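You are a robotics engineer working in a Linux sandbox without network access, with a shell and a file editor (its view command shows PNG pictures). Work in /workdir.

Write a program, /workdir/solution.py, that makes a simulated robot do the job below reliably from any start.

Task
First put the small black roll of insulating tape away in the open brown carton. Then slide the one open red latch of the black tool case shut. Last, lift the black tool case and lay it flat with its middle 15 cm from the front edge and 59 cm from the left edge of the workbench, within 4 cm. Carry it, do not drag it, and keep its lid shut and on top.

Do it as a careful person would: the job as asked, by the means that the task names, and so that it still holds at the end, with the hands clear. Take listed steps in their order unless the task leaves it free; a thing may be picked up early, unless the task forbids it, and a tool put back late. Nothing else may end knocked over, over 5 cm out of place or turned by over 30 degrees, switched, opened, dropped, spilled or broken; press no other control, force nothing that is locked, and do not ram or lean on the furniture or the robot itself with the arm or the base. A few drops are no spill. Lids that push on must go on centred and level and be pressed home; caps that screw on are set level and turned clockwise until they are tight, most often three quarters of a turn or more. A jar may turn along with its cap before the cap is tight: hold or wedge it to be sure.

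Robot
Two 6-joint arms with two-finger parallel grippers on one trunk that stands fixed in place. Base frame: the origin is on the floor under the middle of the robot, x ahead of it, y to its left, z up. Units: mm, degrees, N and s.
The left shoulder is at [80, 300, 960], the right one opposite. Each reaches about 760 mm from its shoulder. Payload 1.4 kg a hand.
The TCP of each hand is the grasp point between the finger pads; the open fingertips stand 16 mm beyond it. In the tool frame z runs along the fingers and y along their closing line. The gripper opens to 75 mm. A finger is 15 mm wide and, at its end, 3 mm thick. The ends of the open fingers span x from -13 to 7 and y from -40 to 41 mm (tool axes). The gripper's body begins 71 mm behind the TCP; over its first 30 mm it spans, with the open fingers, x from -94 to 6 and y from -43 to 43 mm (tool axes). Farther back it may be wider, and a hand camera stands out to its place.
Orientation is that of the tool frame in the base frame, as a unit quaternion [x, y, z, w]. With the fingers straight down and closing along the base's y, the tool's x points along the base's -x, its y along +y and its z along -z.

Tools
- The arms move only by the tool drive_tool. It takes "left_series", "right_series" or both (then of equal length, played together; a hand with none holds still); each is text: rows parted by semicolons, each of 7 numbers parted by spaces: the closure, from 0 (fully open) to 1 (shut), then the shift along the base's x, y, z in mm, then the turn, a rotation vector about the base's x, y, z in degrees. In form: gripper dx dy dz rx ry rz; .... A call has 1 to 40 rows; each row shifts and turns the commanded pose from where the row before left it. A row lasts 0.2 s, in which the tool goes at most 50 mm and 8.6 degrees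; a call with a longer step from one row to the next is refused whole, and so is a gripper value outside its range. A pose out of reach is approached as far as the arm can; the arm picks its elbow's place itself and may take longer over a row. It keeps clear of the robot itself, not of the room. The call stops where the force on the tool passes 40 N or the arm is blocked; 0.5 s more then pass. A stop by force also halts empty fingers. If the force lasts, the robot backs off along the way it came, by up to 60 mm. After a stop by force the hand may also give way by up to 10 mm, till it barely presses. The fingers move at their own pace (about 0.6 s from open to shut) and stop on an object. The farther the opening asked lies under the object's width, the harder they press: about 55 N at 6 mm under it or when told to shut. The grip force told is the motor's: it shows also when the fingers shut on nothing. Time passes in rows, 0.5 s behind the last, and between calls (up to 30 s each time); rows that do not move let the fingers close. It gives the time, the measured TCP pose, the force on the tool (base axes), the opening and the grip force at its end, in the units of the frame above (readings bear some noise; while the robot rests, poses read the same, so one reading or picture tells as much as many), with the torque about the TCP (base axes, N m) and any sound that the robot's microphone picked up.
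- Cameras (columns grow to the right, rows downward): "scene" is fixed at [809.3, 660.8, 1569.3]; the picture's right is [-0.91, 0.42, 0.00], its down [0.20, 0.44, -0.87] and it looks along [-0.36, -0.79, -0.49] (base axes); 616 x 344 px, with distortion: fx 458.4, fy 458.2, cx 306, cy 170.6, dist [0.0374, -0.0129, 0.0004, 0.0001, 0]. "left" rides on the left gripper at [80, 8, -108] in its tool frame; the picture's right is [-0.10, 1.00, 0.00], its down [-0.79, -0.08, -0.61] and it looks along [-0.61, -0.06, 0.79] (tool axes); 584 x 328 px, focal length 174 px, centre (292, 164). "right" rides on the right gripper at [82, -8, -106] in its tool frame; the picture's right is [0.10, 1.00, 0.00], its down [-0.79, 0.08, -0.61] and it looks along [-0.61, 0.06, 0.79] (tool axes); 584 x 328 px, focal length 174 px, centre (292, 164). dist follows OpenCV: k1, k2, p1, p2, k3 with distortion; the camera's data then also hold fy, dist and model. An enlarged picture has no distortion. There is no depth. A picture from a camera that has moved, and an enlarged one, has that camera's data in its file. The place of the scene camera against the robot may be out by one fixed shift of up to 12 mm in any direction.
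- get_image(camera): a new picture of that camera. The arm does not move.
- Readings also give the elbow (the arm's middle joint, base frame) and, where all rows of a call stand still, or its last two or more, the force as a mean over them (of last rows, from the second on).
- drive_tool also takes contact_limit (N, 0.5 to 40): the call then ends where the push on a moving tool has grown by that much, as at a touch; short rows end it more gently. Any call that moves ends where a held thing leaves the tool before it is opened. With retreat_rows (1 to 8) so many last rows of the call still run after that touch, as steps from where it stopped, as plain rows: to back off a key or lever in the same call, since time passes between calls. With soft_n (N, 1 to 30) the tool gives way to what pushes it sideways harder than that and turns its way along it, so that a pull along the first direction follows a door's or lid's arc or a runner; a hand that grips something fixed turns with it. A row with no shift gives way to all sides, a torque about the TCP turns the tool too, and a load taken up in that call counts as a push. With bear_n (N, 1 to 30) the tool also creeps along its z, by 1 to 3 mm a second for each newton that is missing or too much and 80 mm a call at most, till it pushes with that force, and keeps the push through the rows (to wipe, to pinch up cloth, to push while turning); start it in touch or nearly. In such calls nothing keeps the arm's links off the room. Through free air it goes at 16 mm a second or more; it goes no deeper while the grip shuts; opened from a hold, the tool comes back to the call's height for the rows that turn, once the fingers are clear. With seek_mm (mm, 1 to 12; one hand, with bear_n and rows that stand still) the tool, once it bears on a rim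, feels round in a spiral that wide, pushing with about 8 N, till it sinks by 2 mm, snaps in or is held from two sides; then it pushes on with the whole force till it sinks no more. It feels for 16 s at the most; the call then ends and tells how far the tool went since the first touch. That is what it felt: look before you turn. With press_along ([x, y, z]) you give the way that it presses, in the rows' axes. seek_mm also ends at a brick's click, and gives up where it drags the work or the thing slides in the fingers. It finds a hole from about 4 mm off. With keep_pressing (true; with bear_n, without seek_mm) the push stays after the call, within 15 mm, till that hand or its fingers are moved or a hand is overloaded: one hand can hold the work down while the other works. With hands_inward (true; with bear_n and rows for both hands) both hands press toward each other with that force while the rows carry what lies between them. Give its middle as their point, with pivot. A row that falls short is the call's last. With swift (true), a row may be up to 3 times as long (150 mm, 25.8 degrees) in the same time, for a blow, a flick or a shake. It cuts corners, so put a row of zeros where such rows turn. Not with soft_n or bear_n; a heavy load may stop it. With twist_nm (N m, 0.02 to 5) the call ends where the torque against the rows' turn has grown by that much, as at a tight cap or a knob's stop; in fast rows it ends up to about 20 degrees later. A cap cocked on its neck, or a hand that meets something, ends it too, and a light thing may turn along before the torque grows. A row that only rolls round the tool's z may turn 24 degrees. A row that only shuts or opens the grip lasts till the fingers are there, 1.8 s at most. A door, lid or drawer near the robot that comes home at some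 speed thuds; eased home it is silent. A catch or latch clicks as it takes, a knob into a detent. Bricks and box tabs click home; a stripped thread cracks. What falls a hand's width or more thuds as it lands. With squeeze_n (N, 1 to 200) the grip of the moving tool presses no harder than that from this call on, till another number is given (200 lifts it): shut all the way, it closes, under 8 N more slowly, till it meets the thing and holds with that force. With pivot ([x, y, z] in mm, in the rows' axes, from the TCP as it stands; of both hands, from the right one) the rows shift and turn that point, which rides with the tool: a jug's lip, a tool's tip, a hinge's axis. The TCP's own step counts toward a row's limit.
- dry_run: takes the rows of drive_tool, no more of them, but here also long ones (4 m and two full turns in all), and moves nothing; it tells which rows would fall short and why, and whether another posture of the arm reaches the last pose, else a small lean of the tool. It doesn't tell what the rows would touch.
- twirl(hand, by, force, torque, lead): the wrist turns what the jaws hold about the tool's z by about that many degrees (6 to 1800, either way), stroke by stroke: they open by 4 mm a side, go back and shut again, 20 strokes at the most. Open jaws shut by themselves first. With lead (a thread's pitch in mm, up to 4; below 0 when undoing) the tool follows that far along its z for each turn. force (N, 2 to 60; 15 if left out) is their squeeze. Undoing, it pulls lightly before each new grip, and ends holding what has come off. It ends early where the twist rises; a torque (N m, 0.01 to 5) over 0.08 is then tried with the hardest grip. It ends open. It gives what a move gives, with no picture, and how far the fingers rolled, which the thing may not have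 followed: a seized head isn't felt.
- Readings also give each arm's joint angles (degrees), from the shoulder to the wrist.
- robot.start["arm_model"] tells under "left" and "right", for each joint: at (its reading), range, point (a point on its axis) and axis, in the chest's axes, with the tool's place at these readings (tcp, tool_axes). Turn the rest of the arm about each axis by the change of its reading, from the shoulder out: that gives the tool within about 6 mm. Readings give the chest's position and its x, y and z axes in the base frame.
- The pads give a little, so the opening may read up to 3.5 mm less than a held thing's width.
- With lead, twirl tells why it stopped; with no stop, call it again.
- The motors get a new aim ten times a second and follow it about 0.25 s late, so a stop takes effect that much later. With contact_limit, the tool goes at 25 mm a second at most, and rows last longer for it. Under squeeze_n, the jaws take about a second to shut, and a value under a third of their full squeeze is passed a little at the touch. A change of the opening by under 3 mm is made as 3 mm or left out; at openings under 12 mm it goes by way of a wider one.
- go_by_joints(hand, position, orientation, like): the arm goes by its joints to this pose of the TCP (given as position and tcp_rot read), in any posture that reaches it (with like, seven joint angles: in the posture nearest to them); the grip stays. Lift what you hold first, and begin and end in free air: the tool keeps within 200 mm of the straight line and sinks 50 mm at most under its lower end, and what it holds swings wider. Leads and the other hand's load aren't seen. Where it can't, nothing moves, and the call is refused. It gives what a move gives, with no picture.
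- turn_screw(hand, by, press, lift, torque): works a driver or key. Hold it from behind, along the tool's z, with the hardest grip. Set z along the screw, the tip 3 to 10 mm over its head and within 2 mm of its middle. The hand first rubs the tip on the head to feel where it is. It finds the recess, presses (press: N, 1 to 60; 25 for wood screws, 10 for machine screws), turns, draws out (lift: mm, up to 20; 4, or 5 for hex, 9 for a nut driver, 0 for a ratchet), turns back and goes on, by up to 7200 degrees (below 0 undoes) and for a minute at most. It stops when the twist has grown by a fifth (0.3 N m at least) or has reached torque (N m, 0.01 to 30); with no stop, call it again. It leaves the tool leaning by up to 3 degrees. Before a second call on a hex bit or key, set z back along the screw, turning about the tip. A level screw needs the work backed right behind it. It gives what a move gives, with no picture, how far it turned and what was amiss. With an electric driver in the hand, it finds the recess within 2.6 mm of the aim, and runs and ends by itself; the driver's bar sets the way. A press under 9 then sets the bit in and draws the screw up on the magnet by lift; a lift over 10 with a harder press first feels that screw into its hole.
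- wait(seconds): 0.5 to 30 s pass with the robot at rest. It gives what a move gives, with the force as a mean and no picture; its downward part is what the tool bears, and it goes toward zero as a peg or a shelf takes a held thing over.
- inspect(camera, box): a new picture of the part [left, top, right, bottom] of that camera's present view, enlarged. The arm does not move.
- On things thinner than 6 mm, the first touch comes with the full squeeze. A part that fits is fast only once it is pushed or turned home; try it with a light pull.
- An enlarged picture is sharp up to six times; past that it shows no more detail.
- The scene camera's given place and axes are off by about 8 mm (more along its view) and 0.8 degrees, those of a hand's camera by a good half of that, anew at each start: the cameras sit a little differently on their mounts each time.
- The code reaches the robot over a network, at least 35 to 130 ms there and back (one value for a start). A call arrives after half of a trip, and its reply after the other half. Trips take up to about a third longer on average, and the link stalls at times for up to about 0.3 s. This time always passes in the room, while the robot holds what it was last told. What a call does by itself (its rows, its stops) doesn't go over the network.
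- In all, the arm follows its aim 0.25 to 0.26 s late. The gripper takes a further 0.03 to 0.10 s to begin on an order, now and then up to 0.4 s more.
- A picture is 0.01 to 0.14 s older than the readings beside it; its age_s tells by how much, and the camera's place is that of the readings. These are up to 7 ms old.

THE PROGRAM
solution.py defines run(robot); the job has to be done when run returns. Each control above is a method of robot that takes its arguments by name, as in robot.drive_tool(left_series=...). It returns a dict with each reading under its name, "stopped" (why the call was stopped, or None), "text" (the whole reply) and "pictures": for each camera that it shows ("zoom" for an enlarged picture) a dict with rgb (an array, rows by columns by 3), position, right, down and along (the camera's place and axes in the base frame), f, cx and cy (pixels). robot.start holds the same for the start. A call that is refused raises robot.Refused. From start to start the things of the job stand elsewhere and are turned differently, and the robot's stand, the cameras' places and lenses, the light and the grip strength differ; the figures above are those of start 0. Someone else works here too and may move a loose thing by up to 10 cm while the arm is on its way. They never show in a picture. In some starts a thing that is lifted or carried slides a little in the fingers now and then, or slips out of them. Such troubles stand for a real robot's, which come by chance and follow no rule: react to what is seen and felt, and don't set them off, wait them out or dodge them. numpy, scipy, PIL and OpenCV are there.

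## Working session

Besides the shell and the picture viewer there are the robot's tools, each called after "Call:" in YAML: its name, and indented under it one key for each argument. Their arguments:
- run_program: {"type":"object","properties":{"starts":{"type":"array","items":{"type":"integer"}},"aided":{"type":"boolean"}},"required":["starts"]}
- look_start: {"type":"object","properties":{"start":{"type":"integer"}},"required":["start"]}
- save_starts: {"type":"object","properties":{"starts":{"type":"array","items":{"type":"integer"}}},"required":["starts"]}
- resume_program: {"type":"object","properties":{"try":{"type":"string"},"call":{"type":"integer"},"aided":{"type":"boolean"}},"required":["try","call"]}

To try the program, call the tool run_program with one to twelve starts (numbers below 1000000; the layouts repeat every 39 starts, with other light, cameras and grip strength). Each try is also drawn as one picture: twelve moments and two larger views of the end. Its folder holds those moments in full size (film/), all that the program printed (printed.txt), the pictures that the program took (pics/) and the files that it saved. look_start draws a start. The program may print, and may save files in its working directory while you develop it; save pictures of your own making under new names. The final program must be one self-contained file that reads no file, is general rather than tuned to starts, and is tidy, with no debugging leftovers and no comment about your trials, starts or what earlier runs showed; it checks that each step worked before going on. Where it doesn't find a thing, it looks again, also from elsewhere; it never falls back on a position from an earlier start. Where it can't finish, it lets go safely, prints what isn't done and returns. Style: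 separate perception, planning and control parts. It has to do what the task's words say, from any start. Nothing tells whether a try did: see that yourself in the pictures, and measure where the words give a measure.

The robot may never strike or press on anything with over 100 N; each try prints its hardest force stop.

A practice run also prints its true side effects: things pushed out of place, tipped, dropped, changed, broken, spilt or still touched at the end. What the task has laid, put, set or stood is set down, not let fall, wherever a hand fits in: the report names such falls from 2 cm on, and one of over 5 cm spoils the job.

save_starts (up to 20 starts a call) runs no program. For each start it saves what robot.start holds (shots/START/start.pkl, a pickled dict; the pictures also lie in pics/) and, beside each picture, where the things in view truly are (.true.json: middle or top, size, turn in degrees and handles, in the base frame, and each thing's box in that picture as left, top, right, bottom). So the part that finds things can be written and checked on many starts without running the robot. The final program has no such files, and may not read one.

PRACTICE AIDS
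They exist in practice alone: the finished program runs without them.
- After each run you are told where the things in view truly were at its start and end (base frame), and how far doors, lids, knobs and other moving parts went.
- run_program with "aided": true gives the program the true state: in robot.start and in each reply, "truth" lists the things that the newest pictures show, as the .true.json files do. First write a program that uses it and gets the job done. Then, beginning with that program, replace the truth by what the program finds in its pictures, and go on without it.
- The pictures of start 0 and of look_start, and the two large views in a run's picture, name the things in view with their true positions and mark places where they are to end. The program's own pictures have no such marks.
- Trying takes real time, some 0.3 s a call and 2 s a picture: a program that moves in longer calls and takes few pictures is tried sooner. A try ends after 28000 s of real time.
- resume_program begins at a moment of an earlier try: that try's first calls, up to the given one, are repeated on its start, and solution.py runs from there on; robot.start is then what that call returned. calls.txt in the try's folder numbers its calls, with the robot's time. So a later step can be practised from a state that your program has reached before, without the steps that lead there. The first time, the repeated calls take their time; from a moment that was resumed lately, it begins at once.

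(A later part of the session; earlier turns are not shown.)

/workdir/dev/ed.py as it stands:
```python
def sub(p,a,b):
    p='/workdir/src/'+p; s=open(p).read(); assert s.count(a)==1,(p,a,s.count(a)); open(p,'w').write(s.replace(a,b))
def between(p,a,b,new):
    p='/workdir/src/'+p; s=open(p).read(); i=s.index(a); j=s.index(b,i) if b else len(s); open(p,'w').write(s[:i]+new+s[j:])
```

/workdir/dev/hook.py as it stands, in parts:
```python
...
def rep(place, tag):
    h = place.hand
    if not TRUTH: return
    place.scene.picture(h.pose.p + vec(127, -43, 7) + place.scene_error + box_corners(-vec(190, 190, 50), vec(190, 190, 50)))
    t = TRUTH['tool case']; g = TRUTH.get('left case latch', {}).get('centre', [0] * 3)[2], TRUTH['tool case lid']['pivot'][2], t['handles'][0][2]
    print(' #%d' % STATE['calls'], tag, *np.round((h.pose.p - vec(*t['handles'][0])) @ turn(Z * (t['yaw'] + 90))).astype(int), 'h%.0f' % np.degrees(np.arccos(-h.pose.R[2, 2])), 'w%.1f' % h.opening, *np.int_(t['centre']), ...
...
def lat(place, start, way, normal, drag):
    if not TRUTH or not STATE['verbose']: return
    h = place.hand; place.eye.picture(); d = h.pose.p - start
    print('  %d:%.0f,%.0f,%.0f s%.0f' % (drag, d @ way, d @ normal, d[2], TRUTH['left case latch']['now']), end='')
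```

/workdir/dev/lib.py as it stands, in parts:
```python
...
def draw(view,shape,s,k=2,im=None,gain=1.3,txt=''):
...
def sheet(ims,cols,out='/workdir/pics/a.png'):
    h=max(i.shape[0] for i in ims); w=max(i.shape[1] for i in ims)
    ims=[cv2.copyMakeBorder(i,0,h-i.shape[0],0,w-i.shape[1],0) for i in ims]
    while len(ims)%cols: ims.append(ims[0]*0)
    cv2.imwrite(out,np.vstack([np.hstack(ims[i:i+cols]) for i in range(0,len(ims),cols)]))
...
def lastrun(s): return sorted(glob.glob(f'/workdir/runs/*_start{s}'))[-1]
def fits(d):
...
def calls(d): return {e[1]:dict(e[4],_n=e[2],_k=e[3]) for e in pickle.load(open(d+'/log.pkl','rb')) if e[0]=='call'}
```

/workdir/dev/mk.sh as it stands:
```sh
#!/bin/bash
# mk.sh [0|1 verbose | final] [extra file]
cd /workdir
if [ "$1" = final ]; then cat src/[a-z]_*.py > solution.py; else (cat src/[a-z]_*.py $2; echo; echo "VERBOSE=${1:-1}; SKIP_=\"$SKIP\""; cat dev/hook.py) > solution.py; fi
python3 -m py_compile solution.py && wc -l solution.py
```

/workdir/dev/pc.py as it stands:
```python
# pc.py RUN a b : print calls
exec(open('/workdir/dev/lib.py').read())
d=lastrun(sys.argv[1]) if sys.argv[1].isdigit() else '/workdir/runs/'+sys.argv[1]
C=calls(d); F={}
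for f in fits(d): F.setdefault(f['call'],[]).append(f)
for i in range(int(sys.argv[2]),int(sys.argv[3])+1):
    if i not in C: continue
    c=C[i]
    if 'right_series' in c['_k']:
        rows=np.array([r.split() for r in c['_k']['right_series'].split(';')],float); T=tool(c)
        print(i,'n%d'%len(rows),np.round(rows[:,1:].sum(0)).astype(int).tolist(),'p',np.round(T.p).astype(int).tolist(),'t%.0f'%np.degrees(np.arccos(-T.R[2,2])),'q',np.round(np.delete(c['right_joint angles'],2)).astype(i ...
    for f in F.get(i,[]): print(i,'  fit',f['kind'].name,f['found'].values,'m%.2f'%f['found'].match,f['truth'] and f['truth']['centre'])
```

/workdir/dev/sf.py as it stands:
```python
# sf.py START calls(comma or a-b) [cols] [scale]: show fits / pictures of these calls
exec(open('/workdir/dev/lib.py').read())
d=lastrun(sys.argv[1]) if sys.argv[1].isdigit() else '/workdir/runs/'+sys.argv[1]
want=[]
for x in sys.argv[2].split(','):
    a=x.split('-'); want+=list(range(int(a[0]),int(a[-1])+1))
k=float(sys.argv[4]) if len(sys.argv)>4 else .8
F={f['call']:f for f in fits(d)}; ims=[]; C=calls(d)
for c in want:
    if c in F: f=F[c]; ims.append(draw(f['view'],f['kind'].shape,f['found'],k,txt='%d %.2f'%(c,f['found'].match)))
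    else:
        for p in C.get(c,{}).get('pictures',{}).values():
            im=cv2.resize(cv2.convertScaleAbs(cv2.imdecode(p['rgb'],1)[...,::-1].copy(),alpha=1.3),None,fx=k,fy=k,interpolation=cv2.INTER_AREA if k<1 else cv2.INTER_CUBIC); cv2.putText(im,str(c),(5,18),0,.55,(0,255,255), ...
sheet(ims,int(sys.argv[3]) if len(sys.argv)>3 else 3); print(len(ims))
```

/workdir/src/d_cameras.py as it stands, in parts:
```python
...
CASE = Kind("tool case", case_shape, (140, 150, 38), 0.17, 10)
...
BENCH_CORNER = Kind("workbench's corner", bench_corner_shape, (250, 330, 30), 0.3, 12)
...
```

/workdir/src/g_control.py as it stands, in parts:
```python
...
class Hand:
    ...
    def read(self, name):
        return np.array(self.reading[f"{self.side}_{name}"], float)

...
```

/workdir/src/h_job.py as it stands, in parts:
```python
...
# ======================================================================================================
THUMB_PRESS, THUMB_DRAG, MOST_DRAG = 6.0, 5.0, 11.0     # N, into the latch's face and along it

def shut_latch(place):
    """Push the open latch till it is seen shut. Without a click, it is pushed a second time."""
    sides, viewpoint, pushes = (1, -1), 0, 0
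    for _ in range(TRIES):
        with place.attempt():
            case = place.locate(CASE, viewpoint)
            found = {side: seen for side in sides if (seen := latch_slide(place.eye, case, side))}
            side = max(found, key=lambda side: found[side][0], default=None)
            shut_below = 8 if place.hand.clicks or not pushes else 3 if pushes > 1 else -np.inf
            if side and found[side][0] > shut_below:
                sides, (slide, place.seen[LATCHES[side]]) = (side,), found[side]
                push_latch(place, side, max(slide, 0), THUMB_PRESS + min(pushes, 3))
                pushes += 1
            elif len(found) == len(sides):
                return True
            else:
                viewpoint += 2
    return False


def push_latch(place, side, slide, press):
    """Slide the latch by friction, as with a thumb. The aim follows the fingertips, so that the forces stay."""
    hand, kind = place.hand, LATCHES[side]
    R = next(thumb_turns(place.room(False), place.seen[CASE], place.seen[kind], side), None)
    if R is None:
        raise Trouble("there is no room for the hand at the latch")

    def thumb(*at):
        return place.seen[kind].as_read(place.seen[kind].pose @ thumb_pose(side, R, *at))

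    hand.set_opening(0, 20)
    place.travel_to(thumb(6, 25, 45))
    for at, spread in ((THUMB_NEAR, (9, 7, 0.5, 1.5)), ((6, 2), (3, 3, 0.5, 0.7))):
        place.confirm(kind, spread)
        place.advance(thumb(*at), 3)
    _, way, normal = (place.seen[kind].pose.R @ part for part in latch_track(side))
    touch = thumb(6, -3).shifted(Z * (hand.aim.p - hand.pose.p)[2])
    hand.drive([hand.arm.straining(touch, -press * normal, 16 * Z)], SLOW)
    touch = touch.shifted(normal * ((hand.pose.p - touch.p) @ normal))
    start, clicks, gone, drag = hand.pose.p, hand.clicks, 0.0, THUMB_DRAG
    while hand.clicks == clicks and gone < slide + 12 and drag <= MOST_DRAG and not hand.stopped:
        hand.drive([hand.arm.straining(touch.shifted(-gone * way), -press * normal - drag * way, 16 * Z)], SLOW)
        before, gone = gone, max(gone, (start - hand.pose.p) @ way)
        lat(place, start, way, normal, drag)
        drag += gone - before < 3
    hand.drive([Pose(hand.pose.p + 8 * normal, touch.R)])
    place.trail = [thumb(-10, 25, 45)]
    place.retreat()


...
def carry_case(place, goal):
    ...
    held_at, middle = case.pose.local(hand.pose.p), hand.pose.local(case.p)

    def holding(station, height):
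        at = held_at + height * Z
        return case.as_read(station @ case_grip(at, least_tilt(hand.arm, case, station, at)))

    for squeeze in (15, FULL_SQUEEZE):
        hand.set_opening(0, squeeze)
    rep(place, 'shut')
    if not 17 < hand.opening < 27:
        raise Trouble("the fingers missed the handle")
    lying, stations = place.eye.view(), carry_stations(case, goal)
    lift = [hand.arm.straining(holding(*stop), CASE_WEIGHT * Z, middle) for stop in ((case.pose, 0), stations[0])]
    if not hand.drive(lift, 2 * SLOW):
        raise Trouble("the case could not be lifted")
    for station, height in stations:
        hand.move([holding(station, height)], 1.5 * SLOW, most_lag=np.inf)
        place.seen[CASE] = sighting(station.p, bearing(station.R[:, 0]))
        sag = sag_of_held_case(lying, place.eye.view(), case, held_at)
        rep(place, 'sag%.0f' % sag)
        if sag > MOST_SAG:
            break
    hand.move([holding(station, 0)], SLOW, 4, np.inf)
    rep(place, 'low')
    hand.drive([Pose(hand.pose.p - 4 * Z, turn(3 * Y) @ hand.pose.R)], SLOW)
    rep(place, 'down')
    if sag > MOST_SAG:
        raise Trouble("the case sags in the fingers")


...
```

```bash
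cd /workdir; cat src/b_engine.py
```

```text
# ======================================================================================================
# Perception: pictures, and fitting a known shape to them
# ======================================================================================================
SPOT, STEP, LINE = 0, 1, 2      # how often a cue's direction goes round when its mark is turned once


def blurred(image, sigma):
    return cv2.GaussianBlur(image, (0, 0), sigma)


def saturated(field, knee):
    return field / (np.linalg.norm(field, axis=-1, keepdims=True) + knee)


def gradient(image, sigma=0.8):
    smooth = blurred(image, sigma)
    return np.dstack([cv2.Sobel(smooth, -1, 1, 0, scale=1 / 8), cv2.Sobel(smooth, -1, 0, 1, scale=1 / 8)])


def as_spots(image):
    return np.dstack([image, np.zeros_like(image)])


class View:
    """A picture with its camera. Its cues are fields of 2-vectors that marks of a shape are matched to."""

    def __init__(self, picture, pivot=None):
        self.rgb = np.asarray(picture["rgb"], np.float32)
        self.camera = Pose(vec(*picture["position"]),
                           np.array([picture["right"], picture["down"], picture["along"]], float).T)
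        self.focal = vec(picture["f"], picture.get("fy") or picture["f"])
        self.centre = vec(picture["cx"], picture["cy"])
        self.radial = vec(*picture["dist"][:2]) if picture.get("dist") is not None else np.zeros(2)
        self.pivot = self.camera.p if pivot is None else pivot      # its errors of direction turn about this
        self.size = vec(*self.rgb.shape[1::-1])
        self.clear = np.ones(self.rgb.shape[:2], np.float32)
        self.light = np.log(self.rgb.mean(axis=2) + 12)
        self.fields = {}

    def project(self, points):
        local = self.camera.local(points)
        flat = local[..., :2] / np.maximum(local[..., 2:], 1)
        if self.radial.any():
            r2 = np.minimum((flat ** 2).sum(axis=-1, keepdims=True), 1)
            flat = flat * (1 + r2 * (self.radial[0] + r2 * self.radial[1]))
        return flat * self.focal + self.centre

    def on_level(self, pixels, height):
        rays = np.insert((pixels - self.centre) / self.focal, 2, 1, axis=-1) @ self.camera.R.T
        return self.camera.p + rays * (height - self.camera.p[2]) / rays[..., 2:]

    def placed(self, values):
        """Origins and axes at which things appear, for rows of a Sighting's values."""
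        lean = turn(values[:, 4:])
        origins = np.einsum("hij,hj->hi", lean, values[:, :3] - self.pivot) + self.pivot
        return origins, lean @ turn(values[:, 3:4] * Z)

    def seen_pose(self, values):
        (p,), (R,) = self.placed(values[None])
        return Pose(p, R)

    def pixels_per_mm(self, point):
        return self.focal[0] / max(self.camera.local(point)[2], 60)

    def hide(self, solids):
        """Leave out what lies behind these convex sets of points."""
        for points in solids:
            points = points[self.camera.local(points)[:, 2] > 5]
            if len(points) > 2:
                cv2.fillConvexPoly(self.clear, cv2.convexHull(self.project(points).astype(np.int32)), 0)
        self.clear = cv2.erode(self.clear, np.ones((7, 7)))
        self.fields.clear()

    def read(self, image, pixels):
        grid = pixels.reshape(-1, pixels.shape[-2], 2).astype(np.float32)
        return cv2.remap(image, grid, None, cv2.INTER_LINEAR).reshape(pixels.shape[:-1] + image.shape[2:])

    def field(self, cue, blur):
        key = cue, round(2 * np.log2(blur)) if blur > 0.7 else None
        if key not in self.fields:
            if key[1] is None:
                self.fields[key] = (cue.measure(self) * self.clear[..., None]).astype(np.float32)
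            else:
                sigma, sharp = 2 ** (key[1] / 2), self.field(cue, 0)
                band = blurred(sharp, sigma) - blurred(sharp, 3 * sigma + 2)
                self.fields[key] = band * float(np.hypot(1.2, sigma / 1.2))
        return self.fields[key]

    def redness(self):
        r, g, b = np.moveaxis(self.rgb, 2, 0)
        return np.clip(((r - np.maximum(g, b)) / (r + 30) - 0.22) / 0.2, 0, 1)

    def brownness(self):
        r, g, b = np.moveaxis(self.rgb, 2, 0)
        warm = np.clip(((r - b) / (r + 15) - 0.2) / 0.15, 0, 1)
        return warm * np.clip((g - b) / (np.abs(r - b) + 1) / 0.15 - 1.5, 0, 1)


@dataclass(frozen=True)
class Cue:
    order: int
    measure: callable


def dark_lines(view):
    total = 0
    for sigma in (0.9, 1.8):
        smooth = blurred(view.light, sigma) * sigma ** 2
        xx, yy, xy = (cv2.Sobel(smooth, -1, *order, scale=1 / 4) for order in ((2, 0), (0, 2), (1, 1)))
        total = total + np.dstack([xx - yy, 2 * xy]) * (xx + yy > 0)[..., None]
    return saturated(total, 0.01 + np.median(np.abs(total[total != 0])))


def any_edges(view):
    field = 0
    for channel in np.moveaxis(np.log(view.rgb + 20), 2, 0):
        gx, gy = np.moveaxis(gradient(channel), 2, 0)
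        field = field + np.dstack([gx * gx - gy * gy, 2 * gx * gy]) / 3
    return saturated(field, 0.03 ** 2)


def white_print(view):
    ground = cv2.medianBlur(view.rgb.mean(axis=2).astype(np.uint8), 21)
    return as_spots(np.clip((np.log((view.rgb.min(axis=2) + 12) / (ground + 12.0)) - 0.1) / 0.3, 0, 1))


DARK_LINE = Cue(LINE, dark_lines)
EDGE = Cue(LINE, any_edges)
WHITE = Cue(SPOT, white_print)
RED = Cue(SPOT, lambda view: as_spots(view.redness()))
TO_LIGHT = Cue(STEP, lambda view: saturated(gradient(view.light), 0.06))
TO_RED = Cue(STEP, lambda view: saturated(gradient(view.redness()), 0.1))
TO_BROWN = Cue(STEP, lambda view: saturated(gradient(view.brownness()), 0.1))


@dataclass(frozen=True)
class Marks:
    """Points of a shape, in its own frame, at which a cue is expected to run along the tangents."""
    cue: Cue
    points: np.ndarray
    tangents: np.ndarray
    weight: float = 1.0

    def where(self, keep):
        return replace(self, points=self.points[keep], tangents=self.tangents[keep])

    def rising_to(self, side, eye):
        """For a step cue: the same marks, with the cue's value higher on that side of them."""
        sense = np.sign((np.cross(side, self.tangents) * (eye - self.points)).sum(axis=1, keepdims=True))
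        return replace(self, tangents=self.tangents * sense)


def marks_along(cue, corners, spacing, weight=1.0):
    corners = np.array(corners, float)
    run = np.append(0, np.cumsum(np.linalg.norm(np.diff(corners, axis=0), axis=1)))
    count = max(1, round(run[-1] / spacing))
    at = (np.arange(count) + 0.5) * run[-1] / count
    points = np.stack([np.interp(at, run, column) for column in corners.T], axis=1)
    return Marks(cue, points, unit(np.diff(corners, axis=0))[np.searchsorted(run, at) - 1], weight)


def joined(marks):
    """One set of marks for each cue and weight."""
    groups = {}
    for m in marks:
        if len(m.points):
            groups.setdefault((m.cue, m.weight), []).append(m)
    return [Marks(cue, np.vstack([m.points for m in ms]), np.vstack([m.tangents for m in ms]), weight)
            for (cue, weight), ms in groups.items()]


@dataclass(frozen=True)
class Sighting:
    """A level thing as a camera finds it: x, y, z, yaw, and the rotation vector of the camera's error."""
    values: np.ndarray
    match: float = 0.0

    @property
    def p(self):
        return self.values[:3]

    @property
    def yaw(self):
        return self.values[3]

    @property
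    def lean(self):
        return self.values[4:]

    @property
    def pose(self):
        return Pose(self.p, turn(Z * self.yaw))

    def as_read(self, pose):
        """What the hand that saw this has to read in order to truly stand at the pose."""
        return Pose(pose.p, turn(self.lean) @ pose.R)


def sighting(p, yaw=0.0, lean=(0, 0, 0)):
    return Sighting(vec(*p, yaw, *lean))


class Fit:
    """Fits a shape to one view. A shape is a function from the eye's place in its frame to its marks."""

    def __init__(self, view, shape, guess, spread):
        self.view, self.shape = view, shape
        self.mean, self.spread = guess.values, np.maximum(spread, 1e-3)
        self.scale = view.pixels_per_mm(guess.p) * max(0.4, unit(view.camera.p - guess.p)[2])
        self.marks = self.marks_at(self.mean)

    def marks_at(self, values):
        """The marks as seen with these values; those that come out short in the picture count less."""
        pose = self.view.seen_pose(values)
        marks = joined(self.shape(pose.local(self.view.camera.p)))
        lengths = [np.linalg.norm(self.view.project(pose.apply(m.points + m.tangents))
                                  - self.view.project(pose.apply(m.points)), axis=1) for m in marks]
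        usual = np.percentile(np.concatenate(lengths), 75) + 1e-9
        return [replace(m, weight=m.weight * np.clip(length / usual, 0.05, 1)) for m, length in zip(marks, lengths)]

    def seen(self, marks, placed):
        """Pixels and unit normals (as complex numbers) of the marks, for many placings at once."""
        shift, R = placed
        ends = np.vstack([marks.points, marks.points + marks.tangents]) @ R.transpose(0, 2, 1) + shift[:, None]
        pixels, ahead = np.split(self.view.project(ends), 2, axis=1)
        tangent = (ahead - pixels) @ np.array([1, 1j])
        return pixels, 1j * tangent / (np.abs(tangent) + 1e-9)

    def response(self, cue, pixels, normals, blur):
        field = self.view.read(self.view.field(cue, blur), pixels)
        wanted = normals ** cue.order
        return np.minimum(field[..., 0] * wanted.real + field[..., 1] * wanted.imag, 1)

    def scores(self, values, blur):
        placed = self.view.placed(values)
        total = sum(self.response(m.cue, *self.seen(m, placed), blur) @ m.weight for m in self.marks)
        doubt = (((values - self.mean) / self.spread) ** 2).sum(axis=1)
        return total / sum(m.weight.sum() for m in self.marks) - 0.002 * doubt

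    def search(self, rng, tries, blur_mm, last_blur_mm, seeds=12):
        """The best of many random placings, each improved by ever smaller random steps."""
        values = self.mean + self.spread * rng.standard_normal((tries, 7))
        values[0] = self.mean
        values = values[np.argsort(-self.scores(values, blur_mm * self.scale))[:seeds]]
        extent = max(np.linalg.norm(m.points, axis=1).max() for m in self.marks)
        lever = np.linalg.norm(self.mean[:3] - self.view.pivot) + extent
        for blur in np.geomspace(blur_mm, last_blur_mm, 8):
            step = np.minimum(self.spread / 2, blur * vec(0.7, 0.7, 0.5, 60 / extent, *[35 / lever] * 3))
            trials = values[:, None] + step * rng.standard_normal((len(values), 16, 7))
            trials[:, 0] = values
            scores = self.scores(trials.reshape(-1, 7), blur * self.scale).reshape(len(values), -1)
            values = trials[np.arange(len(values)), scores.argmax(axis=1)]
        order = np.argsort(-scores.max(axis=1))
        return list(zip(scores.max(axis=1)[order], values[order]))

    def refine(self, values, reaches=(7, 5, 4, 3, 2, 2)):
        """Least squares on the distances from the marks to their cues across them, within so many pixels."""
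        self.marks = self.marks_at(values)
        for reach in reaches:
            offsets = np.linspace(-reach, reach, 4 * reach + 1)
            placed = self.view.placed(np.vstack([values, values + 0.01 * np.eye(7)]))
            matrix, right = np.diag(self.spread ** -2), (self.mean - values) / self.spread ** 2
            for m in (m for m in self.marks if m.cue.order != SPOT):
                pixels, normals = self.seen(m, placed)
                across = np.stack([normals[0].real, normals[0].imag], axis=1)
                profile = self.response(m.cue, pixels[0] + offsets[:, None, None] * across, normals[0], 0)
                pull = np.maximum(profile, 0) ** 4 * np.exp(-(offsets[:, None] / reach) ** 2)
                miss = offsets @ pull / (pull.sum(axis=0) + 1e-9)
                trust = m.weight * np.maximum(profile.max(axis=0), 0) ** 2 / (1 + (2 * miss / reach) ** 2) / 2
                slopes = ((pixels[1:] - pixels[0]) * across).sum(axis=2) / 0.01
                matrix, right = matrix + (slopes * trust) @ slopes.T, right + slopes @ (trust * miss)
            values = values + np.linalg.solve(matrix, right)
        return Sighting(values, self.match(values))

    def match(self, values):
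        """The mean response of the marks that are in sight; less where over half of them are not."""
        placed = self.view.placed(values[None])
        total = shown = whole = 0
        for m in self.marks:
            pixels, normals = self.seen(m, placed)
            total += self.response(m.cue, pixels, normals, 0.8)[0] @ m.weight
            shown += self.view.read(self.view.clear, pixels)[0] @ m.weight
            whole += m.weight.sum()
        return float(total / max(shown, whole / 2) - 0.001 * (((values - self.mean) / self.spread) ** 2).sum())


def best_fits(view, shape, guesses, spread, tries=1500, blur_mm=10.0, keep=4):
    """Sightings of the shape near the guesses, the best first."""
    rng = np.random.default_rng(0)
    found = []
    for guess in guesses:
        fit = Fit(view, shape, guess, vec(*spread))
        for count, blur in ((tries, blur_mm), (2 * tries, blur_mm / 2)):
            found += [(score, values, fit) for score, values in fit.search(rng, count, blur, blur_mm / 5)]
    distinct = []
    for _, values, fit in sorted(found, key=lambda item: -item[0]):
        if all(np.abs(values - other)[:4].max() > 1.5 * blur_mm for other, _ in distinct) and len(distinct) < keep:
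            distinct.append((values, fit))
    return sorted((fit.refine(values) for values, fit in distinct), key=lambda s: -s.match)
```

```bash
cd /workdir; ls runs/036_start7; cat > /tmp/e.py <<'E'
exec(open('/workdir/dev/ed.py').read())
sub('h_job.py','THUMB_PRESS, THUMB_DRAG, MOST_DRAG = 6.0,','THUMB_PRESS, THUMB_DRAG, MOST_DRAG = 7.0,')
sub('h_job.py','THUMB_PRESS + min(pushes, 3))','THUMB_PRESS + min(pushes, 2))')
for l in ["    rep(place, 'shut')\n","        rep(place, 'sag%.0f' % sag)\n","    rep(place, 'low')\n","    rep(place, 'down')\n","        lat(place, start, way, normal, drag)\n"]:
    sub('h_job.py',l,'')
E
python3 /tmp/e.py; SKIP="" dev/mk.sh 0
```

```text
calls.txt
film
film.png
log.pkl
pics
printed.txt
solution.py
1644 solution.py
```

Call:
run_program:
  starts: [21,19,34,11]
  aided: true

```text
start 21: the program ran to its end; ended at 215 s after 128 calls; force stops 0; side effects: none; picture: runs/037_start21/film.png
truly, at the start (base frame, mm): insulating tape roll middle [720.0, -420.0, 984.0], turned -90.0 degrees; small carton middle [447.0, -116.0, 934.0], turned 179.0 degrees; left case latch middle [611.0, -258.0, 938.0], slid to 26.0 (shut 0.0, open 26.0); tool case middle [713.0, -385.0, 919.0], turned -90.0 degrees; workbench top top [730.0, -660.0, 900.0], turned -90.0 degrees; back carton flap middle [446.0, -180.0, 1001.0], turned to -0.0 degrees (shut -100.0, open 104.0); side carton flap middle [400.0, -115.0, 986.0], turned to 0.0 degrees (shut -130.0, open 80.0); cable scrap middle [672.0, 471.0, 904.0], turned -50.0 degrees; right case latch middle [598.0, -489.0, 938.0], slid to 0.0 (shut 0.0, open 26.0); cable scrap middle [733.0, 490.0, 904.0], turned -90.0 degrees; tool case lid middle [715.0, -385.0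, 962.0], turned to -0.0 degrees (shut 0.0, open 175.0)
truly, at the end (base frame, mm): insulating tape roll middle [452.0, -95.0, 932.0], turned -84.0 degrees; small carton middle [447.0, -116.0, 934.0], turned 179.0 degrees; left case latch middle [429.0, -299.0, 938.0], slid to 0.0 (shut 0.0, open 26.0); tool case middle [549.0, -398.0, 919.0], turned -88.0 degrees; workbench top top [730.0, -660.0, 900.0], turned -90.0 degrees; tool case lid middle [550.0, -398.0, 962.0], turned to -0.0 degrees (shut 0.0, open 175.0); right case latch middle [438.0, -508.0, 938.0], slid to 0.0 (shut 0.0, open 26.0); back carton flap middle [446.0, -180.0, 1001.0], turned to -0.0 degrees (shut -100.0, open 104.0); side carton flap middle [400.0, -115.0, 986.0], turned to 0.0 degrees (shut -130.0, open 80.0); flux pen middle [691.0, -601.0, 910.0], turned 138.0 degrees; flux pen cap middle [686.0, -633.0, 910.0], turned 99.0 degrees
truly, parts that move: left case latch slides from 0 (shut) to 26 (open) mm: 26 at the start, -0 to 26 on the way, 0 at the end; back carton flap turns from -100 (shut) to 104 (open) degrees: -0 at the start, -0 to -0 on the way, -0 at the end; side carton flap turns from -130 (shut) to 80 (open) degrees: 0 at the start, 0 to 0 on the way, 0 at the end; right case latch slides from 0 (shut) to 26 (open) mm: 0 at the start, 0 to 0 on the way, 0 at the end; tool case lid turns from 0 (shut) to 175 (open) degrees: -0 at the start, -0 to -0 on the way, -0 at the end; lamp upper arm turns from -30 (shut) to 50 (open) degrees: -0 at the start, -0 to -0 on the way, -0 at the end; lamp lower arm turns from -3 (shut) to 45 (open) degrees: -0 at the start, -0 to -0 on the way, -0 at the end; right battery release tab slides from 0 (shut) to 3 (open) mm: -0 at the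 start, -0 to -0 on the way, -0 at the end
 #86 heard click
Done.

start 19: the program ran to its end; ended at 248 s after 137 calls; force stops 0; side effects: none; picture: runs/037_start19/film.png
truly, at the start (base frame, mm): insulating tape roll middle [670.0, -370.0, 984.0], turned -90.0 degrees; small carton middle [471.0, -106.0, 934.0], turned -95.0 degrees; left case latch middle [561.0, -208.0, 938.0], slid to 26.0 (shut 0.0, open 26.0); tool case middle [663.0, -335.0, 919.0], turned -90.0 degrees; workbench top top [680.0, -610.0, 900.0], turned -90.0 degrees; side carton flap middle [467.0, -153.0, 986.0], turned to 0.0 degrees (shut -130.0, open 80.0); brass spacer middle [453.0, -79.0, 914.0], turned -95.0 degrees; right case latch middle [548.0, -439.0, 938.0], slid to 0.0 (shut 0.0, open 26.0); cable scrap middle [622.0, 521.0, 904.0], turned -50.0 degrees; back carton flap middle [535.0, -111.0, 1001.0], turned to -0.0 degrees (shut -100.0, open 104.0); tool case lid middle [665.0, -335.0, 962.0], turned to -0.0 degrees (shut 0.0, open 175.0); cable scrap middle [683.0, 540.0, 904.0], turned -90.0 degrees; flux pen middle [641.0, -551.0, 910.0], turned 138.0 degrees; flux pen cap middle [636.0, -583.0, 910.0], turned 99.0 degrees; wired control panel middle [696.0, -33.0, 922.0], turned -90.0 degrees
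truly, at the end (base frame, mm): insulating tape roll middle [461.0, -108.0, 932.0], turned -171.0 degrees; small carton middle [471.0, -106.0, 934.0], turned -95.0 degrees; left case latch middle [368.0, -249.0, 938.0], slid to 0.0 (shut 0.0, open 26.0); tool case middle [489.0, -345.0, 919.0], turned -86.0 degrees; workbench top top [680.0, -610.0, 900.0], turned -90.0 degrees; right case latch middle [382.0, -457.0, 938.0], slid to 0.0 (shut 0.0, open 26.0); tool case lid middle [491.0, -345.0, 962.0], turned to -0.0 degrees (shut 0.0, open 175.0); side carton flap middle [467.0, -153.0, 986.0], turned to 0.0 degrees (shut -130.0, open 80.0); cable scrap middle [622.0, 521.0, 904.0], turned -50.0 degrees; back carton flap middle [535.0, -111.0, 1001.0], turned to -0.0 degrees (shut -100.0, open 104.0); brass spacer middle [471.0, -104.0, 914.0], turned -75.0 degrees; cable scrap middle [683.0, 540.0, 904.0], turned -90.0 degrees; flux pen middle [641.0, -551.0, 910.0], turned 138.0 degrees; flux pen cap middle [636.0, -583.0, 910.0], turned 99.0 degrees; wired control panel middle [696.0, -33.0, 922.0], turned -90.0 degrees
truly, parts that move: left case latch slides from 0 (shut) to 26 (open) mm: 26 at the start, -0 to 26 on the way, 0 at the end; side carton flap turns from -130 (shut) to 80 (open) degrees: 0 at the start, 0 to 0 on the way, 0 at the end; right case latch slides from 0 (shut) to 26 (open) mm: 0 at the start, 0 to 0 on the way, 0 at the end; back carton flap turns from -100 (shut) to 104 (open) degrees: -0 at the start, -0 to -0 on the way, -0 at the end; tool case lid turns from 0 (shut) to 175 (open) degrees: -0 at the start, -0 to -0 on the way, -0 at the end; lamp upper arm turns from -30 (shut) to 50 (open) degrees: -0 at the start, -0 to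 -0 on the way, -0 at the end; lamp lower arm turns from -3 (shut) to 45 (open) degrees: -0 at the start, -0 to -0 on the way, -0 at the end; lamp swivel turns from -100 (shut) to 5 (open) degrees: -0 at the start, -0 to -0 on the way, -0 at the end
Setback: the tape is not where it was.
 #98 heard click
Done.

start 34: the program ran to its end; ended at 239 s after 137 calls; force stops 0; side effects: none; picture: runs/037_start34/film.png
truly, at the start (base frame, mm): insulating tape roll middle [670.0, -420.0, 984.0], turned -90.0 degrees; small carton middle [435.0, -149.0, 934.0], turned 113.0 degrees; left case latch middle [561.0, -258.0, 938.0], slid to 26.0 (shut 0.0, open 26.0); tool case middle [663.0, -385.0, 919.0], turned -90.0 degrees; workbench top top [680.0, -660.0, 900.0], turned -90.0 degrees; back carton flap middle [376.0, -174.0, 1001.0], turned to -0.0 degrees (shut -100.0, open 104.0); side carton flap middle [417.0, -106.0, 986.0], turned to 0.0 degrees (shut -130.0, open 80.0); cable scrap middle [622.0, 471.0, 904.0], turned -50.0 degrees; right case latch middle [548.0, -489.0, 938.0], slid to 0.0 (shut 0.0, open 26.0); cable scrap middle [683.0, 490.0, 904.0], turned -90.0 degrees; tool case lid middle [665.0, -385.0, 962.0], turned to -0.0 degrees (shut 0.0, open 175.0); wired control panel middle [696.0, -83.0, 922.0], turned -90.0 degrees; flux pen middle [641.0, -601.0, 910.0], turned 138.0 degrees
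truly, at the end (base frame, mm): insulating tape roll middle [457.0, -143.0, 932.0], turned -155.0 degrees; small carton middle [435.0, -149.0, 934.0], turned 113.0 degrees; left case latch middle [370.0, -294.0, 938.0], slid to 0.0 (shut 0.0, open 26.0); tool case middle [488.0, -395.0, 919.0], turned -88.0 degrees; workbench top top [680.0, -660.0, 900.0], turned -90.0 degrees; tool case lid middle [490.0, -395.0, 962.0], turned to -0.0 degrees (shut 0.0, open 175.0); right case latch middle [376.0, -503.0, 938.0], slid to 0.0 (shut 0.0, open 26.0); back carton flap middle [376.0, -174.0, 1001.0], turned to -0.0 degrees (shut -100.0, open 104.0); cable scrap middle [622.0, 471.0, 904.0], turned -50.0 degrees; side carton flap middle [417.0, -106.0, 986.0], turned to 0.0 degrees (shut -130.0, open 80.0); brass spacer middle [463.0, -164.0, 914.0], turned 113.0 degrees; flux pen middle [641.0, -601.0, 910.0], turned 138.0 degrees
truly, parts that move: left case latch slides from 0 (shut) to 26 (open) mm: 26 at the start, -0 to 26 on the way, 0 at the end; back carton flap turns from -100 (shut) to 104 (open) degrees: -0 at the start, -0 to -0 on the way, -0 at the end; side carton flap turns from -130 (shut) to 80 (open) degrees: 0 at the start, 0 to 0 on the way, 0 at the end; right case latch slides from 0 (shut) to 26 (open) mm: 0 at the start, 0 to 0 on the way, 0 at the end; tool case lid turns from 0 (shut) to 175 (open) degrees: -0 at the start, -0 to -0 on the way, -0 at the end; lamp upper arm turns from -30 (shut) to 50 (open) degrees: -0 at the start, -0 to -0 on the way, -0 at the end; drill trigger slides from 0 (shut) to 8 (open) mm: -0 at the start, -0 to -0 on the way, -0 at the end; lamp lower arm turns from -3 (shut) to 45 (open) degrees: -0 at the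 start, -0 to -0 on the way, -0 at the end
 #96 heard click
Done.

start 11: the program ran to its end; ended at 252 s after 143 calls; force stops 0; side effects: none; picture: runs/037_start11/film.png
truly, at the start (base frame, mm): insulating tape roll middle [720.0, -370.0, 984.0], turned -90.0 degrees; small carton middle [499.0, 78.0, 934.0], turned 108.0 degrees; left case latch middle [611.0, -208.0, 938.0], slid to 26.0 (shut 0.0, open 26.0); tool case middle [713.0, -335.0, 919.0], turned -90.0 degrees; workbench top top [730.0, -610.0, 900.0], turned -90.0 degrees; side carton flap middle [485.0, 123.0, 986.0], turned to 0.0 degrees (shut -130.0, open 80.0); back carton flap middle [438.0, 58.0, 1001.0], turned to -0.0 degrees (shut -100.0, open 104.0); brass spacer middle [526.0, 60.0, 914.0], turned 108.0 degrees; right case latch middle [598.0, -439.0, 938.0], slid to 0.0 (shut 0.0, open 26.0); cable scrap middle [672.0, 521.0, 904.0], turned -50.0 degrees; cable scrap middle [733.0, 540.0, 904.0], turned -90.0 degrees; tool case lid middle [715.0, -335.0, 962.0], turned to -0.0 degrees (shut 0.0, open 175.0)
truly, at the end (base frame, mm): insulating tape roll middle [498.0, 75.0, 921.0], turned 4.0 degrees; small carton middle [499.0, 78.0, 934.0], turned 108.0 degrees; left case latch middle [414.0, -236.0, 938.0], slid to 0.0 (shut 0.0, open 26.0); tool case middle [534.0, -335.0, 919.0], turned -87.0 degrees; workbench top top [730.0, -610.0, 900.0], turned -90.0 degrees; side carton flap middle [485.0, 123.0, 986.0], turned to 0.0 degrees (shut -130.0, open 80.0); right case latch middle [424.0, -444.0, 938.0], slid to 0.0 (shut 0.0, open 26.0); tool case lid middle [535.0, -335.0, 962.0], turned to -0.0 degrees (shut 0.0, open 175.0); back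 carton flap middle [438.0, 58.0, 1001.0], turned to -0.0 degrees (shut -100.0, open 104.0); flux pen middle [691.0, -551.0, 910.0], turned 138.0 degrees
truly, parts that move: left case latch slides from 0 (shut) to 26 (open) mm: 26 at the start, -0 to 26 on the way, 0 at the end; side carton flap turns from -130 (shut) to 80 (open) degrees: 0 at the start, 0 to 0 on the way, 0 at the end; back carton flap turns from -100 (shut) to 104 (open) degrees: -0 at the start, -0 to -0 on the way, -0 at the end; right case latch slides from 0 (shut) to 26 (open) mm: 0 at the start, 0 to 0 on the way, 0 at the end; tool case lid turns from 0 (shut) to 175 (open) degrees: -0 at the start, -0 to 0.2 on the way, -0 at the end; lamp upper arm turns from -30 (shut) to 50 (open) degrees: -0 at the start, -0 to -0 on the way, -0 at the end; left battery release tab slides from 0 (shut) to 3 (open) mm: -0 at the start, -0 to -0 on the way, -0 at the end; right battery release tab slides from 0 (shut) to 3 (open) mm: -0 at the start, -0 to -0 on the way, -0 at the end
 #93 heard click
 #97 out of reach [-4.0, -0.1, -2.9]
Setback: the case sags in the fingers.
Done.
```

```bash
cd /workdir; cat > dev/t36.py <<'E'
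exec(open('/workdir/dev/lib.py').read())
ims=[]
for s in sys.argv[1:]:
    F=[f for f in fits(lastrun(s)) if f['kind'] is CASE][-1]
    ims.append(draw(F['view'],F['kind'].shape,F['found'],1,txt=s)); print(F['found'].values,F['truth']['centre'])
    c=[f for f in fits(lastrun(s)) if f['kind'] is BENCH_CORNER][-1]; print(c['found'].values, c['truth'])
sheet(ims,2)
E
python3 dev/t36.py 21 19 34 11; grep -n "def bench_corner_shape" -A25 src/c_shapes.py
```

```text
[ 554.4 -407.5  940.7    0.1   -0.9   -1.9    0.2] [549.0, -398.0, 919.0]
[408.7 196.3 902.    0.   -2.7  -0.4   0.8] {'centre': [400.0, 200.0, 900]}
[ 496.5 -353.1  932.     0.7    1.3    1.6    0.7] [489.0, -345.0, 919.0]
[348.5 249.8 899.    0.1  -1.   -2.2   1.7] {'centre': [350.0, 250.0, 900]}
[ 496.8 -396.9  933.6    0.9    0.5    0.9    0.8] [488.0, -395.0, 919.0]
[345.9 205.4 901.7  -0.    0.7   0.4  -0.1] {'centre': [350.0, 200.0, 900]}
[ 541.7 -341.9  935.6    0.3    1.9   -0.1    0.6] [534.0, -335.0, 919.0]
[392.6 254.8 902.   -0.1   0.5   0.3  -2.8] {'centre': [400.0, 250.0, 900]}
164:def bench_corner_shape(eye):
165-    marks = []
166-    for outward, run, spacing in ((-X, -330 * Y, 6), (Y, 250 * X, 4)):
167-        inner, outer = -BAND_WIDTH * outward, -BAND_HEIGHT * (eye @ outward > 0) * Z
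168-        for edge, to_band in ((inner, outer - inner), (outer, inner - outer)):
169-            marks.append(marks_along(TO_LIGHT, [edge + 0.03 * run, edge + run], spacing).rising_to(to_band, eye))
170-        marks.append(marks_along(WHITE, [(inner + outer) / 2, (inner + outer) / 2 + run], spacing))
171-    return marks
172-
173-
```

View /workdir/pics/a.png

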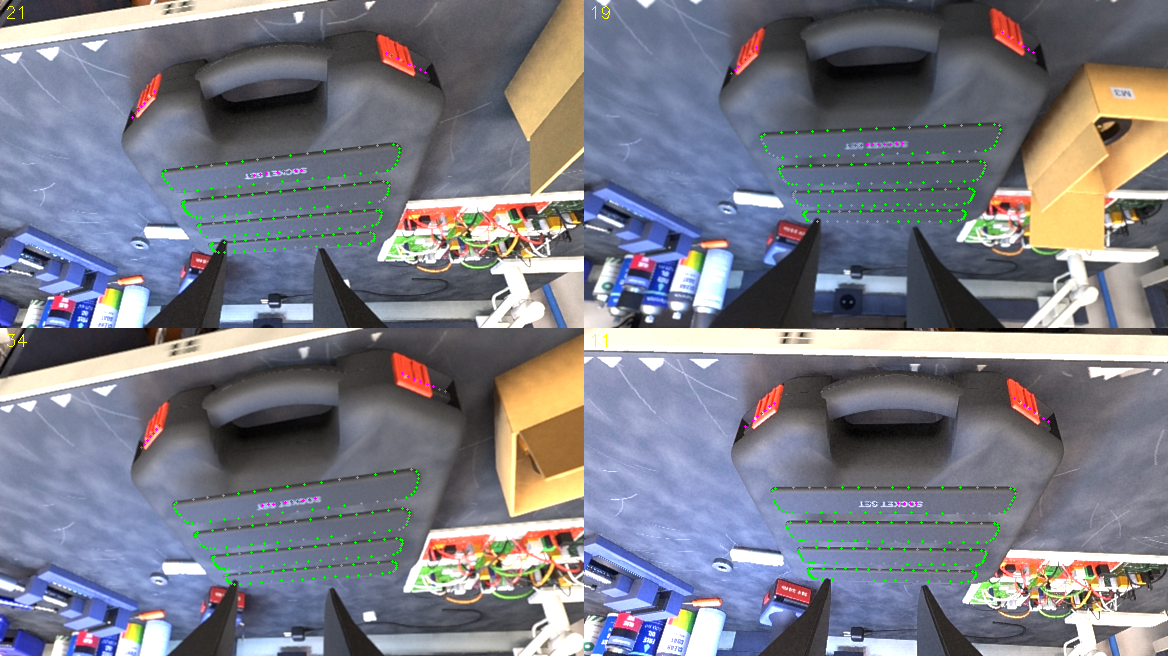

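```bash
cd /workdir; cat > dev/cs.py <<'E'
# cs.py RUN : true case pose at every picture from the grip on
exec(open('/workdir/dev/lib.py').read())
for s in sys.argv[1:]:
  d=lastrun(s) if s.isdigit() else '/workdir/runs/'+s
  last=None; print(s)
  for i,c in calls(d).items():
    if 'right_position' in c: h=c
    T={t['name']:t for t in c.get('truth',[])}
    if 'tool case' in T and c.get('pictures') and c['_n']!='drive_tool':
        t=T['tool case']; k=(t['centre'],t['yaw'],t['tilt'])
        if k!=last: print(' ',i,*k,'hinge',T.get('tool case lid',{}).get('pivot',[0,0,0])[2],'handle',t['handles'][0][2],'hand',np.round(h['right_position']).astype(int).tolist(),'w',h['right_gripper_width'])
        last=k
E
python3 dev/cs.py 11 21 19 34
```

```text
11
  3 [713.0, -335.0, 919.0] -90.0 0 hinge 938.0 handle 938.0 hand [306, -301, 885] w 75.0
  99 [714.0, -336.0, 919.0] -90.0 0 hinge 938.0 handle 938.0 hand [534, -332, 1119] w 0.0
  113 [711.0, -334.0, 920.0] -91.0 1 hinge 941.0 handle 937.0 hand [595, -286, 919] w 22.0
  119 [722.0, -327.0, 919.0] -90.0 0 hinge 938.0 handle 938.0 hand [602, -287, 940] w 22.2
  122 [679.0, -325.0, 923.0] -87.0 2 hinge 937.0 handle 946.0 hand [557, -291, 949] w 21.7
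  127 [638.0, -323.0, 923.0] -87.0 2 hinge 937.0 handle 948.0 hand [518, -291, 951] w 21.6
  130 [609.0, -332.0, 924.0] -88.0 2 hinge 937.0 handle 948.0 hand [490, -298, 952] w 21.8
  132 [571.0, -333.0, 926.0] -87.0 4 hinge 936.0 handle 953.0 hand [452, -300, 956] w 22.0
  134 [535.0, -335.0, 925.0] -87.0 3 hinge 937.0 handle 952.0 hand [416, -302, 955] w 22.1
  143 [534.0, -335.0, 919.0] -87.0 0 hinge 938.0 handle 938.0 hand [381, -342, 1144] w 44.3
21
  3 [713.0, -385.0, 919.0] -90.0 0 hinge 938.0 handle 938.0 hand [307, -300, 885] w 75.1
  91 [714.0, -385.0, 919.0] -90.0 0 hinge 938.0 handle 938.0 hand [523, -373, 1126] w 0.0
  107 [709.0, -382.0, 922.0] -92.0 3 hinge 947.0 handle 935.0 hand [594, -332, 922] w 20.7
  110 [704.0, -380.0, 941.0] -91.0 4 hinge 968.0 handle 953.0 hand [590, -334, 946] w 20.7
  114 [671.0, -387.0, 948.0] -91.0 2 hinge 968.0 handle 966.0 hand [555, -342, 955] w 20.7
  116 [631.0, -389.0, 944.0] -90.0 2 hinge 963.0 handle 963.0 hand [514, -347, 953] w 20.7
  118 [592.0, -394.0, 952.0] -89.0 2 hinge 973.0 handle 969.0 hand [474, -354, 958] w 20.7
  120 [552.0, -400.0, 956.0] -89.0 3 hinge 978.0 handle 972.0 hand [434, -361, 961] w 20.7
  128 [549.0, -398.0, 919.0] -88.0 0 hinge 938.0 handle 938.0 hand [400, -390, 1144] w 44.2
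19
  3 [663.0, -335.0, 919.0] -90.0 0 hinge 938.0 handle 938.0 hand [306, -300, 884] w 75.0
  102 [664.0, -336.0, 919.0] -90.0 0 hinge 938.0 handle 938.0 hand [496, -334, 1136] w 0.0
  116 [661.0, -334.0, 921.0] -91.0 2 hinge 944.0 handle 936.0 hand [544, -283, 916] w 20.2
  119 [663.0, -329.0, 944.0] -90.0 3 hinge 968.0 handle 958.0 hand [547, -284, 941] w 20.2
  121 [631.0, -336.0, 949.0] -90.0 2 hinge 972.0 handle 964.0 hand [515, -290, 947] w 20.2
  123 [592.0, -336.0, 955.0] -89.0 3 hinge 979.0 handle 969.0 hand [476, -292, 952] w 20.2
  125 [560.0, -342.0, 958.0] -89.0 3 hinge 983.0 handle 971.0 hand [443, -298, 953] w 20.2
  127 [525.0, -343.0, 957.0] -88.0 3 hinge 983.0 handle 970.0 hand [408, -302, 952] w 20.2
  129 [492.0, -345.0, 960.0] -88.0 3 hinge 986.0 handle 972.0 hand [375, -304, 953] w 20.2
  137 [489.0, -345.0, 919.0] -86.0 0 hinge 938.0 handle 938.0 hand [339, -345, 1140] w 44.2
34
  3 [663.0, -385.0, 919.0] -90.0 0 hinge 938.0 handle 938.0 hand [306, -300, 884] w 74.9
  82 [663.0, -388.0, 919.0] -89.0 0 hinge 938.0 handle 938.0 hand [486, -369, 1127] w 0.0
  115 [661.0, -387.0, 921.0] -90.0 1 hinge 943.0 handle 937.0 hand [542, -338, 917] w 20.5
  118 [662.0, -383.0, 944.0] -89.0 2 hinge 968.0 handle 958.0 hand [545, -338, 942] w 20.5
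  120 [632.0, -387.0, 946.0] -89.0 2 hinge 968.0 handle 962.0 hand [514, -342, 946] w 20.5
  122 [593.0, -388.0, 956.0] -89.0 2 hinge 979.0 handle 971.0 hand [476, -342, 954] w 20.5
  124 [558.0, -387.0, 954.0] -89.0 4 hinge 978.0 handle 969.0 hand [440, -344, 955] w 20.5
  126 [524.0, -393.0, 956.0] -89.0 4 hinge 981.0 handle 969.0 hand [407, -349, 954] w 20.5
  128 [490.0, -396.0, 957.0] -89.0 4 hinge 982.0 handle 970.0 hand [373, -352, 956] w 20.5
  137 [488.0, -395.0, 919.0] -88.0 0 hinge 938.0 handle 938.0 hand [339, -378, 1140] w 44.3
```

```bash
cd /workdir; python3 dev/pc.py 11 104 137; echo; python3 dev/pc.py 21 100 114; python3 dev/sf.py 11 113,119,122,134 2 1
```

```text
104 n7 [-10, 68, -152, 8, 24, -3] p [583, -305, 1030] t26 q [-6, 33, 57, 64, 87, 99] F [-9, 0, -3] w 44.2  
105 n1 [1, 2, -14, 0, 2, 0] p [583, -303, 1013] t24 q [-6, 35, 57, 64, 87, 99] F [-2, 0, 0] w 44.2  
106   fit tool case [ 719.3 -343.4  934.7   -2.     1.3   -0.2   -0.3] m0.40 [714.0, -336.0, 919.0]
107 n3 [3, 0, -28, 0, 4, 0] p [586, -301, 985] t20 q [-6, 40, 54, 67, 88, 99] F [-4, 1, 0] w 44.2  
108   fit tool case [ 718.5 -343.1  934.9   -2.1    1.    -0.2   -0.5] m0.36 [714.0, -336.0, 919.0]
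109 n7 [9, -2, -64, 0, 10, 0] p [595, -302, 921] t9 q [-5, 57, 36, 79, 89, 100] F [-1, 0, 0] w 44.2  
110 n3 [1, 28, 0, 0, 0, 0] p [596, -287, 920] t9 q [-3, 57, 36, 79, 90, 102] F [-7, -4, 0] w 44.2  
111 n4 [0, 0, 0, 0, 0, 0] p [597, -289, 919] t9 q [-3, 56, 36, 78, 91, 103] F [4, -3, 2] w 24.7  
112 n4 [0, 0, 0, 0, 0, 0] p [595, -286, 919] t9 q [-3, 57, 35, 79, 90, 102] F [-4, -3, 0] w 22.0  
114 n6 [35, -15, 92, -1, -16, 1] p [588, -287, 932] t8 q [-4, 56, 35, 81, 90, 101] F [-10, 2, -13] w 21.6  
115 n1 [8, 0, 11, 1, -2, 0] p [615, -288, 985] t18 q [-4, 57, 22, 83, 89, 101] F [1, 0, -4] w 24.3  
116 n4 [-18, 1, -42, 0, 8, 0] p [608, -287, 964] t15 q [-4, 56, 28, 81, 88, 102] F [10, -1, 2] w 23.7  
117 n2 [-12, 0, -21, 0, 5, 1] p [604, -287, 949] t12 q [-4, 59, 26, 84, 88, 102] F [6, -1, 0] w 22.8  
118 n1 [-7, 0, -6, 0, 2, 1] p [602, -287, 940] t11 q [-4, 58, 30, 82, 89, 102] F [-11, 0, -5] w 22.2  
120 n3 [-41, -3, 13, 0, 5, 1] p [572, -292, 942] t7 q [-4, 52, 39, 82, 89, 99] F [17, -1, -1] w 21.7  
121 n2 [-11, 2, 11, 0, 1, -1] p [557, -291, 949] t5 q [-4, 50, 41, 84, 89, 99] F [14, 0, -3] w 21.7  
123 n3 [-31, -2, 3, 0, -1, -1] p [518, -290, 952] t4 q [-4, 37, 62, 77, 89, 99] F [12, 0, -4] w 21.6  
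124 n1 [7, -3, 0, 0, -2, 0] p [518, -291, 950] t5 q [-5, 37, 63, 76, 89, 99] F [4, 0, -5] w 21.6  
125 n1 [8, -2, 2, 0, -2, 0] p [518, -291, 950] t5 q [-5, 37, 63, 76, 89, 99] F [-7, 3, -7] w 21.6  
126 n1 [8, -1, 2, 0, -2, -1] p [518, -291, 951] t5 q [-5, 37, 63, 76, 89, 99] F [-7, 2, -8] w 21.6  
128 n2 [-28, -4, 2, 0, -2, 0] p [496, -299, 946] t6 q [-6, 29, 76, 68, 89, 97] F [10, 0, -7] w 21.7  
129 n1 [-6, 4, 6, 0, 0, 0] p [490, -298, 952] t6 q [-6, 28, 77, 69, 89, 98] F [8, 0, -6] w 21.8  
131 n3 [-36, 0, 1, 0, 0, 1] p [452, -300, 956] t6 q [-7, 20, 87, 68, 89, 96] F [9, -1, -5] w 22.0  
133 n3 [-33, -2, -4, 0, -1, 1] p [416, -302, 955] t6 q [-8, 11, 98, 64, 88, 95] F [9, 0, -4] w 22.1  
135 n4 [3, 0, -35, 0, 0, 1] p [413, -301, 940] t7 q [-8, 11, 102, 60, 88, 95] F [4, -1, 4] w 21.6  
136 n3 [5, -1, -19, 0, 1, 1] p [414, -300, 939] t7 q [-8, 11, 103, 60, 88, 95] F [-4, 0, 12] w 21.6  
137 n2 [5, -1, -18, 0, 1, 1] p [413, -300, 937] t7 q [-9, 11, 103, 59, 87, 94] F [-10, -1, 20] w 21.6  

100 n7 [10, 0, -64, -1, 10, -1] p [597, -352, 928] t12 q [-10, 57, 33, 78, 91, 95] F [-10, 1, -3] w 43.9  
101 n1 [-2, 2, -3, 0, 0, 0] p [596, -350, 923] t11 q [-10, 57, 35, 78, 91, 96] F [-4, -1, 1] w 43.9  
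102 n1 [-1, 0, 3, 0, 0, 0] p [595, -350, 924] t11 q [-10, 57, 34, 78, 91, 96] F [9, -1, 4] w 43.9  
103 n1 [1, 0, 2, 0, -1, 0] p [595, -350, 924] t11 q [-10, 57, 34, 78, 91, 96] F [3, -1, 2] w 43.9  
104 n3 [2, 28, 0, 0, 0, 0] p [596, -335, 924] t12 q [-8, 54, 39, 75, 93, 98] F [-1, -3, 2] w 43.9  
105 n4 [0, 0, 0, 0, 0, 0] p [599, -336, 924] t12 q [-8, 55, 38, 75, 93, 99] F [4, -4, 2] w 26.2  
106 n4 [0, 0, 0, 0, 0, 0] p [594, -332, 922] t11 q [-7, 55, 38, 76, 92, 98] F [-1, -3, 0] w 20.7  
108 n6 [37, -22, 91, -2, -17, 0] p [602, -337, 940] t13 q [-8, 58, 29, 81, 92, 97] F [-12, 2, -14] w 20.7  
109 n1 [-7, 2, 6, 1, 0, 0] p [590, -334, 946] t11 q [-8, 56, 31, 83, 91, 97] F [20, -2, -4] w 20.7  
111 n3 [-35, -7, 10, 0, 3, 1] p [553, -341, 966] t9 q [-10, 44, 47, 80, 90, 95] F [-3, 0, -10] w 20.7  
112 n1 [2, -1, -10, -1, 1, 0] p [552, -341, 964] t9 q [-10, 44, 47, 80, 90, 95] F [-3, 1, -10] w 20.7  
113 n1 [3, 0, -8, 0, 1, 0] p [555, -342, 955] t8 q [-10, 46, 46, 80, 91, 95] F [-12, 3, -14] w 20.7  
4
```

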